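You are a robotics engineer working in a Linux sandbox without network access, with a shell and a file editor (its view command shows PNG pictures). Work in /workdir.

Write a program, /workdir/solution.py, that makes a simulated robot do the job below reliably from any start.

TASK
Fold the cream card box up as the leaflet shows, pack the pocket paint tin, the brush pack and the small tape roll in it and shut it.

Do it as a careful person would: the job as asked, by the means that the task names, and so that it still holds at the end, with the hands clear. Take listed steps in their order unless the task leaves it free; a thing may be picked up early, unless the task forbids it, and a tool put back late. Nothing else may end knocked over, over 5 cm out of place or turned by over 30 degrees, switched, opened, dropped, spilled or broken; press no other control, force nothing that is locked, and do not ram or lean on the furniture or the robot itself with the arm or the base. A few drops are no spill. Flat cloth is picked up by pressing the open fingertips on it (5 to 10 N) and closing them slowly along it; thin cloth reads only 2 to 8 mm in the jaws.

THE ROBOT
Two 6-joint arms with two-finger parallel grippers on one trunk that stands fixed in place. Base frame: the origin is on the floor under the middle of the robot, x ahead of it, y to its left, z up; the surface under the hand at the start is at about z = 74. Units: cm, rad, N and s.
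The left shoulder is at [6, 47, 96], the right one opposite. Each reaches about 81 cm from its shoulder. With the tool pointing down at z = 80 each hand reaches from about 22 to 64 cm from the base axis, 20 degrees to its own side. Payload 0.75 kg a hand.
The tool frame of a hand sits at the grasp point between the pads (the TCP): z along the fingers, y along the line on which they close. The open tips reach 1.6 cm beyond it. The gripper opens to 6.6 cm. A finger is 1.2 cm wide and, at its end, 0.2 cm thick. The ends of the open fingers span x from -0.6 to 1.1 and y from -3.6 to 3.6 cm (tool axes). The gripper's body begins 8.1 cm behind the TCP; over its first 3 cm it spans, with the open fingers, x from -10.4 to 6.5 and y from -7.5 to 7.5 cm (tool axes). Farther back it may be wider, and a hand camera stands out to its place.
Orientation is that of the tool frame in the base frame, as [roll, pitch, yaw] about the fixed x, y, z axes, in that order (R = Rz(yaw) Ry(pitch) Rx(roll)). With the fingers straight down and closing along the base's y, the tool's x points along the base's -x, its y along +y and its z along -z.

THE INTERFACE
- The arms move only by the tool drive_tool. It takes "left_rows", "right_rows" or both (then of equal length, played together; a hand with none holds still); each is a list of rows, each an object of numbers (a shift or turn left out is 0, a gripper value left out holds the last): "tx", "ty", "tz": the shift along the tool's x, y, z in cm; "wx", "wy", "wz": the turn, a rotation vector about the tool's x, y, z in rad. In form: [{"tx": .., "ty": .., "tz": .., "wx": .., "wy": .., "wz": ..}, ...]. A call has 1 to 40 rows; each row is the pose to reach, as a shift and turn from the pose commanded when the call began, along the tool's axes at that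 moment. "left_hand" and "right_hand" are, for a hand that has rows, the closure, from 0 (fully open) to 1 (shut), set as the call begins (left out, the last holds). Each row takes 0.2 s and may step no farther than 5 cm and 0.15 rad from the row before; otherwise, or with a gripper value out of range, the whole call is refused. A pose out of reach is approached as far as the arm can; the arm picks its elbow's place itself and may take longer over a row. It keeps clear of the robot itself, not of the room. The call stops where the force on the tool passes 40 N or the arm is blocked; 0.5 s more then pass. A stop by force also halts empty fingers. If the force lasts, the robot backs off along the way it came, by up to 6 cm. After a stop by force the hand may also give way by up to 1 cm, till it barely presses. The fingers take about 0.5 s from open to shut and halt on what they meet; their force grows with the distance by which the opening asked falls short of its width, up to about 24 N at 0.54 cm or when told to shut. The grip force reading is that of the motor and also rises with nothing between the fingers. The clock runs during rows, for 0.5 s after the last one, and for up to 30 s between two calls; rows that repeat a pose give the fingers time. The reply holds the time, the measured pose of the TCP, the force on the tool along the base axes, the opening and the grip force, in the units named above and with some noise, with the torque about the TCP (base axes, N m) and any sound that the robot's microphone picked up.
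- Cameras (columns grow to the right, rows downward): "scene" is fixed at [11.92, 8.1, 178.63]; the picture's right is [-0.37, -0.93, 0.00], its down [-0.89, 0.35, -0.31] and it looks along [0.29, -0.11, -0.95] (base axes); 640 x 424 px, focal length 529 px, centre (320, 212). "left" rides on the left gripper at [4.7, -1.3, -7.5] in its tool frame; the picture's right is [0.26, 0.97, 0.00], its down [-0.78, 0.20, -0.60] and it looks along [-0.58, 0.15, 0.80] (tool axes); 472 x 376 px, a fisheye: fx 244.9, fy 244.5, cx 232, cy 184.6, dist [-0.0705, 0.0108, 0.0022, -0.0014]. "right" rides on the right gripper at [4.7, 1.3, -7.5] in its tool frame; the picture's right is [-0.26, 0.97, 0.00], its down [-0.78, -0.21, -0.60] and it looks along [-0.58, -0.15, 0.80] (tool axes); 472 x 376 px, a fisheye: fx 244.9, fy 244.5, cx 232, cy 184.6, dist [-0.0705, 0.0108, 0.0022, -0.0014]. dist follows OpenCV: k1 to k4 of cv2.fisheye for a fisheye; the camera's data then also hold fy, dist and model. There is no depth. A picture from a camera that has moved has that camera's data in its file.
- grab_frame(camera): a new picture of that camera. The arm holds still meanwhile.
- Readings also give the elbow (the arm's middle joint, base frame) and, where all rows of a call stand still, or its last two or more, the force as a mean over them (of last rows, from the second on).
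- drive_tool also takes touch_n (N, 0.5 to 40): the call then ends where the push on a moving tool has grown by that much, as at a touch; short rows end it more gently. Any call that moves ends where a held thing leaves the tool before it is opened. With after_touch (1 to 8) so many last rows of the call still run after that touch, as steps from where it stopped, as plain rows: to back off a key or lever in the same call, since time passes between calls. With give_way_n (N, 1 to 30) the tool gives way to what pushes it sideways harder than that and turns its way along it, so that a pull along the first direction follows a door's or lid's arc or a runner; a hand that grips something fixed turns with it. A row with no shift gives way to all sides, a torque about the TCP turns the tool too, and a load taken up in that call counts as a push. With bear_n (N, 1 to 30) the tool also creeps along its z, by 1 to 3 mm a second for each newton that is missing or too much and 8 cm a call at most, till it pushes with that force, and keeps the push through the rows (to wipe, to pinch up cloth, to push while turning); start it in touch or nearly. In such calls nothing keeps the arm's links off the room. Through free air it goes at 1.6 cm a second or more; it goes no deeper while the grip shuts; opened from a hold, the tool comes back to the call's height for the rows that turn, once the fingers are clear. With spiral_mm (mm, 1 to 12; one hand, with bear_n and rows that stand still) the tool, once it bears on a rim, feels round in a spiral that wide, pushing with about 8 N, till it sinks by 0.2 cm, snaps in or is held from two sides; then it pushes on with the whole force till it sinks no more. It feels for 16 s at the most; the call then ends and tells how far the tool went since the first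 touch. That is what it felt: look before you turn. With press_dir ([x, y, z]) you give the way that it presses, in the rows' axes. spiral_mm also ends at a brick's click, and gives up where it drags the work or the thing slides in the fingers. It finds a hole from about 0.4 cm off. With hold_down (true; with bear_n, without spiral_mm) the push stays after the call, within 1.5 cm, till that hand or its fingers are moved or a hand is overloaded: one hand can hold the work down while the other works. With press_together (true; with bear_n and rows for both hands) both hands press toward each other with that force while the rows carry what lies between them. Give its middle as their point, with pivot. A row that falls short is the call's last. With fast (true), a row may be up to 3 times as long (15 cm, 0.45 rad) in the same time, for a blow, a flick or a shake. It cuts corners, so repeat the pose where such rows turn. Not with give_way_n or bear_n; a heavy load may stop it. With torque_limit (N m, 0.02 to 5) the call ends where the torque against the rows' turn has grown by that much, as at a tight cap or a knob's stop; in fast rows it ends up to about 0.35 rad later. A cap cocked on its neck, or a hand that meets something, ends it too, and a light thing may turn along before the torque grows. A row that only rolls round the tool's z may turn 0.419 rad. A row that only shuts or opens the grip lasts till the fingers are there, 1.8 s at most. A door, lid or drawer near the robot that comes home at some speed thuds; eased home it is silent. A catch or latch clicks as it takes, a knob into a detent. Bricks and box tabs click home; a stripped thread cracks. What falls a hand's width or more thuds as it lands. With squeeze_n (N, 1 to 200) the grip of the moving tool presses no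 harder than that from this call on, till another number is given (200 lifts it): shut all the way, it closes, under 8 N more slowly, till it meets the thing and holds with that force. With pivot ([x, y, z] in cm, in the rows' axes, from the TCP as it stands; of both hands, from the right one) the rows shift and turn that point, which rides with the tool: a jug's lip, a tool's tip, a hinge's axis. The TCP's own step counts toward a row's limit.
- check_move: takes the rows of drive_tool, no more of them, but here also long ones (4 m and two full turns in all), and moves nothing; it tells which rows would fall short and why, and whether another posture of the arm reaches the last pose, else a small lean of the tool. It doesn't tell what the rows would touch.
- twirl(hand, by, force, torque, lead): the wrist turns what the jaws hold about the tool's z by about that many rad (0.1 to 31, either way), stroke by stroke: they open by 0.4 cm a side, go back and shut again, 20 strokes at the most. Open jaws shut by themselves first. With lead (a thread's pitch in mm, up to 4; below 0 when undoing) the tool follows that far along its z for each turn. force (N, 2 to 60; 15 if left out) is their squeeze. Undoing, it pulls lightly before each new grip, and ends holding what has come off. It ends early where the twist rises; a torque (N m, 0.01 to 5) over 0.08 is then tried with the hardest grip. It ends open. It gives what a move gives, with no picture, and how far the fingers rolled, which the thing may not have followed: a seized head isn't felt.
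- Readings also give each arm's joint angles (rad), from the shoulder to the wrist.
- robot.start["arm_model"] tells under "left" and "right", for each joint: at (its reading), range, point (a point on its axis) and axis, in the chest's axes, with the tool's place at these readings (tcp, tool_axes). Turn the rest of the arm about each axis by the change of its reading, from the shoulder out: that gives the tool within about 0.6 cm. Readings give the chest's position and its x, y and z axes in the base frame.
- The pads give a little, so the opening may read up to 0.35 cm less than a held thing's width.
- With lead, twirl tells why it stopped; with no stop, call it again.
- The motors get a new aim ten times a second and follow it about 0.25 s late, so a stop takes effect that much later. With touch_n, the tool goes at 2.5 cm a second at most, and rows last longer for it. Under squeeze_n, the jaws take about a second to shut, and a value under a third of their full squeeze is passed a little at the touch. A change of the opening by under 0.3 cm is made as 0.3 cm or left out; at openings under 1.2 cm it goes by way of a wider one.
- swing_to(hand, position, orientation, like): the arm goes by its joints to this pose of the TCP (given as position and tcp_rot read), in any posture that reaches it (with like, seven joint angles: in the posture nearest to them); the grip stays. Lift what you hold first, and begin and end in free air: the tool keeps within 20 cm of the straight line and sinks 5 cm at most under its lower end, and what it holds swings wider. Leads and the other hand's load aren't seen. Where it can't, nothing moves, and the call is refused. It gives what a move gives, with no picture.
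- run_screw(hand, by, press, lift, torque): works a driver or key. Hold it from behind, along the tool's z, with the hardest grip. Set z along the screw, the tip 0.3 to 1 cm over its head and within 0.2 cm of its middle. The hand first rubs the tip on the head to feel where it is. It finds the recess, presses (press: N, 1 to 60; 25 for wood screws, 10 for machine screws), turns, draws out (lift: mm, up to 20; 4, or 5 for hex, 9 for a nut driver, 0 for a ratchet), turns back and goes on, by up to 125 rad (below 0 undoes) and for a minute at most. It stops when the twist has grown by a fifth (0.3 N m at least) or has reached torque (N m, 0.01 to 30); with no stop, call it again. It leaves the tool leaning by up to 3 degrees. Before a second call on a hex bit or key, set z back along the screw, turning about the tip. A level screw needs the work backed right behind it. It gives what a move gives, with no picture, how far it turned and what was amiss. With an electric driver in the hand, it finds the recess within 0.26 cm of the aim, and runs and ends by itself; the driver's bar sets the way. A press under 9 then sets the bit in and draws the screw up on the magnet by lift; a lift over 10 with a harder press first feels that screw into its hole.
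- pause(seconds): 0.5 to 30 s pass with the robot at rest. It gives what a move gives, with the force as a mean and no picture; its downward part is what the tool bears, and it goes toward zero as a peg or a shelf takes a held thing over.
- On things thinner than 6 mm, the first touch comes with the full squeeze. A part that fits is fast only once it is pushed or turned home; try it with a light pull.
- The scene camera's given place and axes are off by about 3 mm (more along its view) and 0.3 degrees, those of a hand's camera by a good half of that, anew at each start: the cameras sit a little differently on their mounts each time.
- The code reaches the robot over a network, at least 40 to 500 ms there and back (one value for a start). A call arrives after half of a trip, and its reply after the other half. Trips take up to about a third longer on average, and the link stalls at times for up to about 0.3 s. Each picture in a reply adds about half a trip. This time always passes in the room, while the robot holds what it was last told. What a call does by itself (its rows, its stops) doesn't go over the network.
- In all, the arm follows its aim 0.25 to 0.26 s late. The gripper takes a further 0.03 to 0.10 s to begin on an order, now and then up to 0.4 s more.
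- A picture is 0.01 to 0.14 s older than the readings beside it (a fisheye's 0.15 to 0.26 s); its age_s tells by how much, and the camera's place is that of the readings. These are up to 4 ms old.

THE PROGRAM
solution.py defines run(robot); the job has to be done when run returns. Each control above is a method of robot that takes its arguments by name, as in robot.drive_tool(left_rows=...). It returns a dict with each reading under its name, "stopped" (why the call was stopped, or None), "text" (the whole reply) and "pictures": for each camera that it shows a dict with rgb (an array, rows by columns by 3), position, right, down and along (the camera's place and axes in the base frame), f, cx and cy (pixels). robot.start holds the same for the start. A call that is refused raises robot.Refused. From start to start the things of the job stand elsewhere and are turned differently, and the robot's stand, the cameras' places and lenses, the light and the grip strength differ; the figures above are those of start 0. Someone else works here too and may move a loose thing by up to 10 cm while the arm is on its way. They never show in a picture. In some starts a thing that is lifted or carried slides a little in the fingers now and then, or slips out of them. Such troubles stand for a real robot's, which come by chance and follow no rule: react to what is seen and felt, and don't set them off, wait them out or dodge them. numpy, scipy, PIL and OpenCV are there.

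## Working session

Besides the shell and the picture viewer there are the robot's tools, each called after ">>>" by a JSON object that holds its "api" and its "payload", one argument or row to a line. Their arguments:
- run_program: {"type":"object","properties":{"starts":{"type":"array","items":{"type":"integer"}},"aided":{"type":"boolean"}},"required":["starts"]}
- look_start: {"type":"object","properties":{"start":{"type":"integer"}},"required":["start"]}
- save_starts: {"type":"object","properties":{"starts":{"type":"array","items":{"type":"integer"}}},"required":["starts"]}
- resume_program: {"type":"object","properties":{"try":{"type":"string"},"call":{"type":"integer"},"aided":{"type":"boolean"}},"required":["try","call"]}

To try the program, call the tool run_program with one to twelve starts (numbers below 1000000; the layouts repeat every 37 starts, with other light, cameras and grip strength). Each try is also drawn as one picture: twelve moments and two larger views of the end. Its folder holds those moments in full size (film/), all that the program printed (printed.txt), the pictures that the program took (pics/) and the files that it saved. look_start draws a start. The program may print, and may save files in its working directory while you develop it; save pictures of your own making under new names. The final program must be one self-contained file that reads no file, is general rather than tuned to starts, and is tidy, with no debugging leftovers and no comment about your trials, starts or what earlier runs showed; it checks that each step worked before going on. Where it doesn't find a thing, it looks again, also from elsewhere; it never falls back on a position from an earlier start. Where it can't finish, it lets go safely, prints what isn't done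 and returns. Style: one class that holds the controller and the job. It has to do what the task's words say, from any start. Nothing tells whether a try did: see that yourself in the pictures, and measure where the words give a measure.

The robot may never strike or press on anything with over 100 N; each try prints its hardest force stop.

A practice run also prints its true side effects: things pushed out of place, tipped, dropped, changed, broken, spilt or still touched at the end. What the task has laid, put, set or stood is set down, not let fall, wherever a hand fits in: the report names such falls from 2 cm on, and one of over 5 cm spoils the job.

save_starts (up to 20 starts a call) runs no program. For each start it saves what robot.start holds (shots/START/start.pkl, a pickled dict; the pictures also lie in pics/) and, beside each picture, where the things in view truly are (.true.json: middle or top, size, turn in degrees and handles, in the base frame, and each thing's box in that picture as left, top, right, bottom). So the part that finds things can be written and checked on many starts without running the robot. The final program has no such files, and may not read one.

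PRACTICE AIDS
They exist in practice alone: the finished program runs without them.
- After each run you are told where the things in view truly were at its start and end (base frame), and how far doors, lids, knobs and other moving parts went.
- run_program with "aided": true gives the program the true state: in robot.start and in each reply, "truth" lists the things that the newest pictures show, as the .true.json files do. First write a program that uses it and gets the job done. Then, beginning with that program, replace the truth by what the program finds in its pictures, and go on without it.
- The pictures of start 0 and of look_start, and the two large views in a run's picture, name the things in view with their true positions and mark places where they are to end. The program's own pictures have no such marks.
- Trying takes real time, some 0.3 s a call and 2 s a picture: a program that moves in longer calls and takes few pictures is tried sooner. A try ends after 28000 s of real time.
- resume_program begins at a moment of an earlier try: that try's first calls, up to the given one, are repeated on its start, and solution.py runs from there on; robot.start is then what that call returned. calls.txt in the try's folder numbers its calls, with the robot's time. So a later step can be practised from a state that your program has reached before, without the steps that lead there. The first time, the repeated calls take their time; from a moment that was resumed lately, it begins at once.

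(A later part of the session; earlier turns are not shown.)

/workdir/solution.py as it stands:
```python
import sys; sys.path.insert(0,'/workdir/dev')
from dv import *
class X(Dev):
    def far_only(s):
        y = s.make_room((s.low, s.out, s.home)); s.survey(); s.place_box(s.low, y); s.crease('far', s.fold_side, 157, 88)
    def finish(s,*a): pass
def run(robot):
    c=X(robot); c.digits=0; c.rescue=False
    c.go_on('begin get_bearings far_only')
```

```bash
cd /workdir/dev; cat build.py; wc -l p?.py; cat mk
```

```text
"""dev parts -> the single file"""
import re,sys,ast
s=''.join(open(f'/workdir/dev/p{i}.py').read() for i in range(1,7))
def sub(a,b):
    global s
    assert s.count(a)==1,(s.count(a),a)
    s=s.replace(a,b)
sub("        if score > 12: self.note('travel', h, round(score))\n","")
sub("score, poses, _ = self.ranked(h, routes, max(self.gap(h), options.get('grip', 0)), enough=1., avoid=other, panels=self.standing())[0]",
    "poses = self.ranked(h, routes, max(self.gap(h), options.get('grip', 0)), enough=1., avoid=other, panels=self.standing())[0][1]")
sub("\n    def note(self, *a): pass\n","\n")
s=re.sub(r"(?m)^ *self\.note\(.*\n","",s)
sub("h, tag, other, hold[0], cost, spot","h, tag, other, hold[0]")
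sub("c, hold, spot = self.ranked","c, hold, _ = self.ranked")
sub("[(self.at(u, v, .3), R)], (u, v)) for extra","[(self.at(u, v, .3), R)], None) for extra")
sub("return best[1:5]","return best[1:]")
sub("(along, then, R, *info)","(along, then, R)")
sub("(along, then, R, sideways)","(along, then, R)")
sub("""        cost, _, tag = self.ranked(h, options, gap, **room)[0]
        return tag
""","        return self.ranked(h, options, gap, **room)[0][2]\n")
sub("def work(self, *stages):","def work(self):")
sub("stages = stages or (self.begin, self.get_bearings, self.fold_walls, self.fold_ears, self.fold_front, self.pack_all, self.fold_lid, self.shut_lid)",
    "stages = self.begin, self.get_bearings, self.fold_walls, self.fold_ears, self.fold_front, self.pack_all, self.fold_lid, self.shut_lid")
s=s.rstrip('\n')+"\n\n\ndef run(robot):\n    Packer(robot).work()\n"
assert 'note' not in s
ast.parse(s)
open(sys.argv[1] if len(sys.argv)>1 else '/workdir/solution.py','w').write(s)
print(len(s.split('\n')),'lines')
    96 p1.py
   313 p2.py
   377 p3.py
   262 p4.py
   398 p5.py
   182 p6.py
  1628 total
#!/bin/bash
cd /workdir/dev; cat p1.py p2.py p3.py p4.py p5.py p6.py > job.py; python3 -c "import job"
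```

```bash
cd /workdir/dev; cat p1.py p2.py
```

```text
import itertools
from contextlib import suppress
import numpy as np, cv2
from scipy.ndimage import map_coordinates
from scipy.optimize import least_squares
from scipy.spatial.distance import cdist
from scipy.spatial.transform import Rotation

HANDS = ('left', 'right')
def vec(*a): return np.array(a, float)
U, V, W = np.eye(3)
def unit(a): return a / (np.linalg.norm(a) + 1e-12)
def turn(axis, deg):
    x, y, z = axis; k = np.array([[0, -z, y], [z, 0, -x], [-y, x, 0]]); t = np.radians(deg)
    return np.eye(3) + np.sin(t) * k + (1 - np.cos(t)) * k @ k
def log_rot(R): return Rotation.from_matrix(R).as_rotvec()
def exp_rot(w): return Rotation.from_rotvec(w).as_matrix()
def upright(y): return np.column_stack([np.cross(y, -W), y, -W])
def lean(toward, deg): return turn(np.cross(W, toward), deg)
def heading(deg): return turn(W, deg) @ U
def sind(a): return np.sin(np.radians(a))
def cosd(a): return np.cos(np.radians(a))
def blur(image, pixels): return cv2.GaussianBlur(image, (0, 0), pixels)

TIP = vec(.25, 0, 1.6)
CORNERS = np.array([[.93, -3.37, 1.5], [.93, 3.37, 1.5]])
PLAY = vec(2.2, 20.5, 7, 3.5, 5, 5) * 1e-3
STIFFNESS = vec(150, 200, 218, 45, 48, 20)
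# in tool axes: balls (x, y, z, radius) that fill a finger and the body, and points up a finger's edges from its tip
FINGER = np.array([[.3, .3, .8, .55], [.3, .7, -.6, .9], [.4, 1.2, -2.4, 1.4], [.5, 1.7, -4.8, 2.0], [.5, 2.1, -7.6, 2.3]])
RIDGES = np.array([[x * (.6 + .13 * d), y * (.2 + .4 * d), -d] for x in (1, -1) for y in (0, 1) for d in np.arange(0, 5, .2)])
BODY = np.array([[x, y, -10.5, 2.3] for x in (-1.2, 1.2) for y in (-5.4, -1.8, 1.8, 5.4)] + [[5, 1, -8, 1.7], [5, -1, -8, 1.7], [-4.5, 0, -12.5, 2.4],
                [-8, 0, -11.3, 3.1], [0, 0, -15, 3.6], [0, 0, -20, 4.]])

def mirrored(half): return half + [(-u, v) for u, v in half[::-1]]
def make_panels():
    """name: (parent, point on the hinge, outward direction, outline), all in the flat blank"""
    p = {'base': (None, None, None, mirrored([(8.65, -8.15), (8.65, 8.15)])),
         'front': ('base', (0, -8.15), -V, mirrored([(8.75, -13.06), (8.75, -8.15)])),
         'rim': ('front', (0, -13.06), -V, mirrored([(8.4, -13.76), (8.4, -13.06)])),
         'inner': ('rim', (0, -13.76), -V, mirrored([(3, -18.4), (3.2, -18.7), (6.2, -18.7), (6.4, -18.4), (8.15, -18.4), (8.3, -13.76)])),
         'back': ('base', (0, 8.15), V, mirrored([(8.75, 8.15), (8.75, 13.06)])),
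         'lid': ('back', (0, 13.06), V, mirrored([(8.3, 13.06), (8.3, 28.4)])),
         'flap': ('lid', (0, 28.4), V, mirrored([(7.8, 28.4), (6.65, 32.58)]))}
    for name, s in (('near', -1), ('far', 1)):
        def side(points): return [(s * u, v) for u, v in points][::s]
        p[name] = ('base', (s * 8.65, 0), s * U, side([(8.65, -7.82), (13.6, -7.82), (13.6, 7.82), (8.65, 7.82)]))
        p[name + ' front ear'] = (name, (s * 11, -7.82), -V, side([(8.9, -13.8), (12.4, -13.8), (13.45, -11.8), (13.45, -7.82), (8.9, -7.82)]))
        p[name + ' back ear'] = (name, (s * 11, 7.82), V, side([(8.9, 7.82), (13.45, 7.82), (13.45, 11.5), (12.4, 13.5), (8.9, 13.5)]))
        p[name + ' wing'] = ('lid', (s * 8.2, 21), s * U, side([(8.3, 13.85), (9.3, 14.2), (10.3, 15.05), (11.3, 16.4), (12.33, 18.35), (12.33, 26.3), (8.3, 27.8)]))
    return p
PANELS = make_panels()
HINGES = list(PANELS)[1:]
def lineage(name): return [name] + lineage(PANELS[name][0]) if PANELS[name][0] else []
CARRIES = np.array([[n in lineage(m) for n in HINGES] for m in PANELS])

def rest_angle(most):
    """Where a crease springs back to after it has been bent over that far."""
    return .62 * (most - 14)

def make_edges():
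    """Points along the panels' outlines: panel number, point, tangent, outward normal, and whether the card is cut there."""
    rows = []
    for i, name in enumerate(PANELS):
        outline = np.array(PANELS[name][3]); others = [np.float32(PANELS[n][3]) for n in PANELS if n != name]
        for a, b in zip(outline, np.roll(outline, -1, 0)):
            t = unit(b - a); n = t[::-1] * [1, -1]
            if cv2.pointPolygonTest(np.float32(outline), tuple((a + b) / 2 + n * .05), False) > 0: n = -n
            for s in np.arange(.4, np.linalg.norm(b - a) - .3, .5):
                p = a + t * s
                rows.append([i, *p, .15, *t, 0, *n, 0, all(cv2.pointPolygonTest(o, tuple(p + n * .02), False) < 0 for o in others)])
    rows = np.array(rows)
    return rows[:, 0].astype(int), rows[:, 1:4], rows[:, 4:7], rows[:, 7:10], rows[:, 10] > 0
EDGES = make_edges()

def hull_planes(outline):
    """Rows (nu, nv, -limit) of the half planes that bound a panel."""
    hull = cv2.convexHull(np.float32(outline))[:, 0]; t = np.roll(hull, -1, 0) - hull
    n = t[:, ::-1] * [1, -1] / np.linalg.norm(t, axis=1)[:, None]
    return np.resize(np.column_stack([n, -(n * hull).sum(1)]), (10, 3))
HULLS = np.array([hull_planes(p[3]) for p in PANELS.values()])

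# what the estimate holds: joint offsets, cameras' seats, the joints' slack in one picture, the box's place, its hinges
JOINTS = {'left': slice(0, 6), 'right': slice(6, 12)}
SEAT = {'left': slice(12, 18), 'right': slice(18, 24), 'scene': slice(24, 30)}
SLACK, PLACE, FOLDS = slice(30, 36), slice(36, 39), slice(39, 39 + len(HINGES))

# the things to pack: size, and the place in the box (u, v, turn, how far short of it each is lowered)
SIZES = {'brush pack': vec(10.5, 3.4, 1.6), 'paint tin': vec(9, 4.6, 1.7), 'tape roll': vec(5.1, 5.1, 1.8)}
BERTHS = {'brush pack': (0, 5.1, 0, 2), 'paint tin': (-3, -1.1, 90, .7), 'tape roll': (3.4, -1.6, 0, 0)}
def footprint(name, pose):
    """The outline on the table of a thing at pose (x, y, turn in degrees)."""
    a = np.arange(0, 360, 15)
    shape = np.column_stack([cosd(a), sind(a)] if name == 'tape roll' else [(1, -1, -1, 1), (1, 1, -1, -1)])
    return shape * SIZES[name][:2] / 2 @ turn(W, pose[2])[:2, :2].T + pose[:2]

class Packer:
    def __init__(self, robot):
        self.robot = robot
        self.last = dict(robot.start)
        self.arm = {}
        for h in HANDS:
            m = robot.start['arm_model'][h]
            used = [i for i, r in enumerate(m['range']) if r[1] > r[0]]
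            axes = np.array(m['axis'])[used]
            chest = np.array(robot.start['chest position'])
            self.arm[h] = dict(used=used, at=np.array(m['at'])[used], range=np.array(m['range'])[used],
                               point=np.array(m['point'])[used] + chest, axis=axes / np.linalg.norm(axes, axis=1)[:, None],
                               tcp=np.array(m['tcp']) + chest, R=Rotation.from_matrix(np.array(m['tool_axes']).T).as_matrix())
        self.x = np.zeros(FOLDS.stop)
        self.P = np.diag(np.r_[[.02, .02, .02, .04, .04, .04] * 2, [.15, .15, .25, .004, .004, .004] * 2, .3, .3, .6, [.006] * 3, np.zeros(9 + len(HINGES))] ** 2)
        self.mount = {}
        for h in HANDS:
            (p, R), (eye, axes) = self.read(h), self.given(robot.start['pictures'][h])
            self.mount[h] = R.T @ (eye - p), R.T @ axes
        self.aim = {h: (self.read(h)[0], upright(V)) for h in HANDS}
        self.bias, self.trims = {h: np.zeros(6) for h in HANDS}, {h: 0 for h in HANDS}
        self.goal = {h: self.tip(h) for h in HANDS}
        self.way = {h: np.zeros(6) for h in HANDS}
        self.push = {h: np.zeros(3) for h in HANDS}
        self.table, self.near, self.dice, self.mishaps, self.firm, self.shut, self.watcher = 74., 0., np.random.default_rng(0), 0, False, False, None
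        self.blocks, self.items, self.packed, self.load, self.heard, self.astray, self.norm = [], {}, [], None, '', set(), {}

    # ---- arm model
    def fk(self, h, q):
        a = self.arm[h]; R = np.eye(3); t = np.zeros(3); points = []; axes = []
        for point, axis, dq in zip(a['point'], a['axis'], q - a['at']):
            points.append(R @ point + t); axes.append(R @ axis)
            step = turn(axis, np.degrees(dq)); t = t + R @ (point - step @ point); R = R @ step
        p = R @ a['tcp'] + t
        return p, R @ a['R'], np.vstack([np.cross(axes, p - np.array(points)).T, np.array(axes).T])

    def posture(self, h, p, R):
        """Joint angles for a TCP pose in closed form, and the reach that is left (cm)."""
        a = self.arm[h]; shoulder, elbow, wrist = a['point'][[1, 2, 4]]
        upper, fore = np.linalg.norm(elbow - shoulder), np.linalg.norm(wrist - elbow)
        def angles(w, R):
            d = w - shoulder; r = min(np.linalg.norm(d), upper + fore - .3)
            waist = np.arctan2(d[1], d[0]); out = heading(np.degrees(waist)); across = np.cross(W, out)
            rise = np.arctan2(d[2], np.hypot(d[0], d[1])) + np.arccos(np.clip((upper**2 + r * r - fore**2) / (2 * upper * r), -1, 1))
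            bend = np.arccos(np.clip((r * r - upper**2 - fore**2) / (2 * upper * fore), -1, 1))
            f = out * np.cos(rise - bend) + W * np.sin(rise - bend); pitch = unit(np.cross(f, R[:, 2]))
            return (vec(waist, -rise, bend, np.arctan2(np.cross(across, pitch) @ f, across @ pitch), np.arccos(np.clip(f @ R[:, 2], -1, 1)),
                        np.arctan2(np.cross(pitch, R[:, 1]) @ R[:, 2], pitch @ R[:, 1])), np.array([W, across, across, f, pitch, R[:, 2]]))
        w = p + R @ a['R'].T @ (wrist - a['tcp'])
        home, axes = angles(wrist, a['R'])
        return a['at'] + (angles(w, R)[0] - home) * np.sign((axes * a['axis']).sum(1)), upper + fore - np.linalg.norm(w - shoulder)

    def ik(self, h, p, R):
        q, spare = self.posture(h, p, R)
        for _ in range(2 if spare > .5 else 0):
            p1, R1, J = self.fk(h, q)
            q = q + np.linalg.solve(J.T @ J + 1e-4 * np.eye(6), J.T @ np.r_[p - p1, log_rot(R @ R1.T)])
        return q

    def read(self, h):
        return np.array(self.last[h + '_position']), Rotation.from_euler('xyz', self.last[h + '_tcp_rot']).as_matrix()

    def joints(self, h): return self.ik(h, *self.read(h)) + self.x[JOINTS[h]]

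    def tip(self, h):
        p, R, _ = self.fk(h, self.joints(h))
        return p + R @ TIP, R

    def gap(self, h): return self.last[h + '_finger_gap']

    # ---- motion
    def call(self, name, **args):
        reply = getattr(self.robot, name)(**args)
        self.last.update(reply); self.heard += reply['text'].partition('heard')[2]
        return reply

    @staticmethod
    def between(a, b, n):
        w = log_rot(a[1].T @ b[1])
        return [(a[0] + (b[0] - a[0]) * i / n, a[1] @ exp_rot(w * i / n)) for i in range(1, n + 1)]

    @staticmethod
    def steps(a, b, shift, angle):
        return int(max(np.linalg.norm(b[0] - a[0]) / shift, np.linalg.norm(log_rot(a[1].T @ b[1])) / angle) - 1e-6) + 1

    def lead(self, h, q, way, force):
        """How far the joints' aim has to lie ahead of q for friction, weight and the force that the hand is to exert."""
        J = self.fk(h, q)[2]; stretch = np.hypot(*J[:2, 0]) / 10 - 5.2
        return way * (PLAY + vec(0, .002, 0, 0, 0, 0) * stretch) + self.bias[h] - vec(0, .005, 0, 0, 0, 0) * stretch + J[:3].T @ force / 100 / STIFFNESS

    def trim(self, h):
        """Learn the joints' standing error from a slow move that ended in free air."""
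        q = self.joints(h); self.trims[h] += 1
        error = self.ik(h, *self.aim[h]) + self.x[JOINTS[h]] - q - self.lead(h, q, self.way[h], np.zeros(3))
        self.note('trim', h, np.round(error * 1e3), np.round(self.bias[h] * 1e3))
        self.bias[h] += np.clip(error / min(self.trims[h], 4), -.03 / self.trims[h] - .002, .03 / self.trims[h] + .002)

    def move(self, h, poses, step=3., swing=.12, push=None, rows=1, grip=None, ease=0, **options):
        """Lead the fingertips through poses, allowing for the joints' play and for the push wanted at the end."""
        path = [self.goal[h]]
        for pose in poses:
            if pose is not poses[-1] and self.steps(path[-1], pose, .05, .003) == 1: continue
            path += self.between(path[-1], pose, max(rows, self.steps(path[-1], pose, step, swing)))
        for _ in range(ease): path.insert(-1, self.between(path[-2], path[-1], 2)[0])
        qs = [self.ik(h, p - R @ TIP, R) for p, R in path]
        if push is None: qs[0] = self.joints(h)
        force = np.zeros(3) if push is None else push
        way, mark, aims = self.way[h].copy(), qs[0].copy(), [self.aim[h]]
        for i, q in enumerate(qs):
            ahead = qs[min(i + 1, len(qs) - 1)]
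            moved = np.abs(ahead - mark) > vec(1, 1, 1.5, 3, 3, 5) * 1e-3
            way[moved] = np.sign(ahead - mark)[moved]; mark[moved] = ahead[moved]
            f = self.push[h] + (force - self.push[h]) * i / (len(qs) - 1)
            aim = self.fk(h, q - self.x[JOINTS[h]] + self.lead(h, q, way, f))[:2]
            aims += self.between(aims[-1], aim, self.steps(aims[-1], aim, 4.8, .145))
        self.way[h], self.push[h], self.goal[h] = way, force, path[-1]
        if grip is not None: options[h + '_hand'] = float(np.clip(1 - grip / 6.6, 0, 1))
        for i in range(1, len(aims), 40):
            p0, R0 = self.aim[h]
            table = [dict(zip(('tx', 'ty', 'tz', 'wx', 'wy', 'wz'), map(float, np.r_[R0.T @ (p - p0), log_rot(R0.T @ R)]))) for p, R in aims[i:i + 40]]
            self.aim[h] = aims[i:i + 40][-1]
            reply = self.call('drive_tool', **{h + '_rows': table}, **options); stopped = reply['stopped']
            if 'out of reach' in reply['text']: self.astray.add(h)
            if stopped:
                self.astray.update(HANDS)
                other = HANDS[h == 'left']; kept = self.goal[other], self.push[other]
                for k in HANDS: self.aim[k], self.goal[k], self.way[k], self.push[k] = self.read(k), self.tip(k), np.zeros(6), np.zeros(3)
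                if self.load or 'held thing' not in stopped: raise InterruptedError(stopped)
                self.move(other, [kept[0]], push=kept[1])
                return self.move(h, path[min(np.argmin([self.steps(self.goal[h], pose, .01, .001) for pose in path]) + 1, len(path) - 1):], step, swing, push, **options)
            if 'out of reach' in reply['text'] and np.linalg.norm(self.read(h)[0] - self.aim[h][0]) > 5:
                self.aim[h], self.goal[h] = self.read(h), self.tip(h)
                raise InterruptedError('the arm falls short')

    def go(self, h, p, R=None, **options):
        return self.move(h, [(p, self.goal[h][1] if R is None else R)], **options)

    def shift(self, h, d, **options): return self.go(h, self.goal[h][0] + d, **options)

    def grip(self, h, gap, rows=4, **options):
        push = self.push[h] if self.push[h].any() else None
        return self.shift(h, 0, grip=gap, rows=rows, push=push, **options)

    def travel(self, h, p, R, height=9., **options):
        """Back out along the fingers to a height over the table, swing across clear of the other hand, and go in along the fingers."""
        watcher, self.watcher = self.watcher, None
        if watcher not in (h, None): self.park(watcher)
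        p0, R0 = self.goal[h]
        routes = []
        for extra, aside, early in itertools.product((0, 6, 12), (0, 9, 18), (1, .4, 2.5)):
            a, b = (self.reachable(h, self.lifted(x, r, height + extra), r) for x, r in ((p0, R0), (p, R)))
            routes.append((extra + aside * .8 + 2 * (early != 1), lambda a=a, b=b, aside=aside, early=early: self.route(h, a, R0, b, R, aside, early), None))
        other = self.hand_balls(HANDS[h == 'left'])
        score, poses, _ = self.ranked(h, routes, max(self.gap(h), options.get('grip', 0)), enough=1., avoid=other, panels=self.standing())[0]
        if score > 12: self.note('travel', h, round(score))
        if p0[2] < self.table + 6 and options.get('grip', 0) > self.gap(h) + 1: self.move(h, [poses.pop(0)])
        self.move(h, poses + [(p, R)], step=4., swing=.14, ease=3, **options)
        if np.linalg.norm(self.tip(h)[0] - p) > 1.2: self.shift(h, 0, rows=2)

    def route(self, h, a, Ra, b, Rb, aside, early):
        qa, qb = self.ik(h, a - Ra @ TIP, Ra), self.ik(h, b - Rb @ TIP, Rb)
        n = int(max((np.linalg.norm(b - a) + 2 * aside) / 4, np.abs(qb - qa).max() / .2)) + 1
        poses = [(a, Ra)]
        for t in np.arange(1, n) / n:
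            R = self.fk(h, qa + (qb - qa) * t**early)[1]
            poses.append((self.reachable(h, a + (b - a) * t + self.toward(h, b) * aside * np.sin(np.pi * t), R), R))
        return poses + [(b, Rb)]

    def park(self, h):
        """Out of the other hand's way, on the hand's own side."""
        s = 1 if h == 'left' else -1
        places = [(d, [(vec(30, np.clip(self.O[1] + 4 + s * (29 + d), -40, 46), self.table + 17), upright(heading(90 - s * 58)))], None) for d in (0, 6, 12, 18, 24)]
        p, R = self.ranked(h, places, 6.6, enough=1., avoid=self.hand_balls(HANDS[h == 'left']))[0][1][0]
        if h == self.watcher: self.watcher = None
        if h in self.astray: self.gauge(h)
        if np.linalg.norm(p - self.goal[h][0]) > 3: self.travel(h, p, R)
        if self.gap(h) < 6: self.grip(h, 6.6, rows=2, squeeze_n=200)

    def gauge(self, h):
        """A stop shifts the commanded pose; the same approach to the same pose as before the first stop tells by how much."""
        s = 1 if h == 'left' else -1
        p, R = vec(30, 4 + s * 30, self.table + 20), upright(heading(90 - s * 58))
        start, turned, _ = self.fk(h, self.ik(h, p - R @ TIP, R) - .07)
        self.travel(h, start + turned @ TIP, turned)
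        self.go(h, p, R, rows=5, ease=2); self.wait(.5)
        (p, R), (aim, axes) = self.read(h), self.aim[h]
        change = np.r_[p - aim, log_rot(R @ axes.T)]; change -= self.norm.setdefault(h, change.copy())
        self.note('gauge', h, change * [1, 1, 1, 57, 57, 57])
        self.aim[h] = aim + change[:3], exp_rot(change[3:]) @ axes
        self.astray.discard(h)

    def reachable(self, h, p, R):
        short = 2.3 - self.posture(h, p - R @ TIP, R)[1]
        return p + max(short, 0) * unit((self.arm[h]['point'][1] - p + 21 * R[:, 2]) * vec(1, 1, 0))

    # ---- room
    def elbow(self, h, wrist):
        shoulder, elbow, end = self.arm[h]['point'][[1, 2, 4]]
        upper, fore, r = np.linalg.norm([elbow - shoulder, end - elbow, wrist - shoulder], axis=1)
        d = (wrist - shoulder) / r; along = min((upper**2 + r * r - fore**2) / (2 * r), upper)
        return shoulder + d * along + unit(W - d * d[2]) * np.sqrt(max(upper**2 - along**2, 0))

    def balls(self, h, p, R, gap):
        """Balls (x, y, z, radius) that fill the fingers, the hand's body and the forearm."""
        b = np.vstack([FINGER + [0, gap / 2, 0, 0], (FINGER + [0, gap / 2, 0, 0]) * [1, -1, 1, 1], BODY])
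        wrist = p - 21.6 * R[:, 2]; forearm = wrist + np.outer((.16, .33, .5, .7), self.elbow(h, wrist) - wrist)
        return np.column_stack([np.vstack([p + (b[:, :3] - TIP) @ R.T, forearm]), np.r_[b[:, 3], [6.3] * 4]])

    def arm_balls(self, h):
        p, R = self.goal[h]; wrist = p - 21.6 * R[:, 2]; elbow = self.elbow(h, wrist)
        return np.column_stack([np.vstack([np.linspace(wrist, elbow, 9), np.linspace(elbow, self.arm[h]['point'][1], 7)]), np.full(16, 5.)])

    def hand_balls(self, h): return self.balls(h, *self.goal[h], self.gap(h))

    def lifted(self, p, R, height=9.): return p + R[:, 2] * max(self.table + height - p[2], 0) / min(R[2, 2], -.6)

    def swept(self, h, poses, gap):
        """The room that a hand takes in poses, and over the first and the last of them."""
        ends = [(self.lifted(p, R), R, *rest) for p, R, *rest in (poses[0], poses[-1])]
        return np.vstack([self.balls(h, *(*pose, gap)[:3]) for pose in poses + ends])

    def margin(self, h, poses, gap, avoid=None, panels=(), items=()):
        """The least room (cm) that the poses leave: to the end of reach, joint stops, furniture, panels and the balls avoid."""
        least = 9.
        low, high = self.arm[h]['range'].T
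        before = None
        for p, R, *_ in poses:
            q, spare = self.posture(h, p - R @ TIP, R)
            least = min(least, spare - 1.2, 10 * (min((q - low).min(), (high - q).min(), q[4] - .25) - .05))
            if before is not None and np.abs(q - before).max() > 2.5: return -9.
            before = q
        if least < -3: return least
        b = np.stack([self.balls(h, *(*pose, gap)[:3]) for pose in poses])
        least = min(least, (b[:, 10:, 2] - b[:, 10:, 3]).min() - self.table, (b[:, [4, 9], 2] - 2.3).min() - self.table + 1)
        b = b.reshape(-1, 4)
        for centre, axes, half in self.blocks + [self.panel_block(n) for n in panels] + [self.item_block(n) for n in items]:
            d = np.abs((b[:, :3] - centre) @ axes) - half
            least = min(least, (np.linalg.norm(np.maximum(d, 0), axis=1) + np.minimum(d.max(1), 0) - b[:, 3]).min() + (.5 if half[2] < .2 else 0))
        if avoid is not None:
            least = min(least, (np.linalg.norm(b[:, None, :3] - avoid[:, :3], axis=2) - b[:, None, 3] - avoid[:, 3]).min())
        return least

    def ranked(self, h, options, gap, keep=1, enough=1.5, **room):
        """options are (cost, poses, tag); gives the best as (cost with a penalty for lack of room, poses, tag)."""
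        best = []
        for cost, poses, tag in sorted(options, key=lambda o: o[0]):
            if len(best) == keep and cost > best[-1][0]: break
            if callable(poses): poses = poses()
            m = self.margin(h, poses, gap, **room)
            best = sorted(best + [(cost + 15 * max(0, enough - m) + 60 * max(0, -m), poses, tag)], key=lambda o: o[0])[:keep]
        return best

    def toward(self, h, p): return unit((self.arm[h]['point'][1] - p) * vec(1, 1, 0))

    def attitudes(self, h, p, leans=(0, 12, 24, 34, 44)):
        """(cost, R) of the ways a shut hand may stand over a point."""
        home = self.toward(h, p)
        for deg in leans:
            for side in (0, 30, -30, 60, -60, 90, -90) if deg else (0,):
                for roll in (0, 45, -45, 90, -90, 135, -135):
                    yield deg * .6 + abs(side) * .06 + abs(roll) * .05, lean(turn(W, side) @ home, deg) @ upright(turn(W, roll - 90) @ home)

    def standing(self, *but): return [n for n in PANELS if n not in but and self.panel_block(n)[0][2] > self.table + .6]

    def team(self, work, gap, spots, retreat=(0,)):
        """work: {hand: options}; spots(tag): (cost, u, v) where the other hand may hold the card down, with room to draw back by retreat.
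        Gives both hands' parts."""
        best, panels = None, self.standing()
        options = sorted([(*o, h) for h in work for o in self.ranked(h, work[h], gap, keep=6)], key=lambda o: o[0])
        def whim(): return self.dice.random() * 7 * self.mishaps
        if options[0][0] > 36: self.relocate(work, gap, options[0][0])
        for cost, poses, tag, h in options:
            if best and cost + 10 > best[0]: break
            other = HANDS[h == 'left']
            holds = [(c + extra + whim(), [(self.at(u, v, .3) - d * R[:, 2], R) for d in retreat], (u, v)) for extra, u, v in spots(tag)
                     if self.at(u, v)[0] > self.near + 2 for c, R in self.attitudes(other, self.at(u, v))]
            c, hold, spot = self.ranked(other, holds, 0, avoid=self.swept(h, poses, gap), panels=panels)[0]
            c += whim()
            if not best or cost + c < best[0]: best = cost + c, h, tag, other, hold[0], cost, spot
        self.note('team', best[1], round(best[5]), round(best[0] - best[5]), best[6], 'lean', np.round(self.B.T @ -best[4][1][:, 2], 2))
        return best[1:5]

    def press(self, h, p, force):
        """Lower the shut fingers from just above p until they push on it."""
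        R = self.goal[h][1]; p = p + W * (.5 * abs(R[2, 0]) + .2 * abs(R[2, 1]))
        self.go(h, p + W * 2, grip=0, squeeze_n=200, rows=3)
        self.go(h, p + W * .8, step=.6)
        self.go(h, p, step=.3, push=-3 * W)
        self.shift(h, 0, push=-force * W, rows=3)
        if self.tip(h)[0][2] > p[2] + 1: raise InterruptedError('the hand has met something else')

    def hover(self, h, p, R):
        """Come near a point of the box, see that it still lies there, and shut the fingers."""
        self.travel(h, p - R[:, 2] * 7.5, R, grip=4)
        self.look(h)
        self.grip(h, 0, rows=1, squeeze_n=200)

    def hold(self, h, p, R, force=20):
        spot = self.B.T @ (p - self.O)
        self.hover(h, p, R)
        self.press(h, self.at(*spot), force)
        excess = np.linalg.norm(self.last[h + '_force']) - 29
        if excess > 1: self.shift(h, 0, push=(min(excess, 8) - force) * W, rows=2)

    def settle(self, h, d, **options):
        """A slow move through free air that ends at rest."""
        self.shift(h, d, step=.4, ease=2, **options); self.trim(h)

    def let_go(self, h):
        self.shift(h, 1. * W, step=.3)

    def note(self, *a): pass
```

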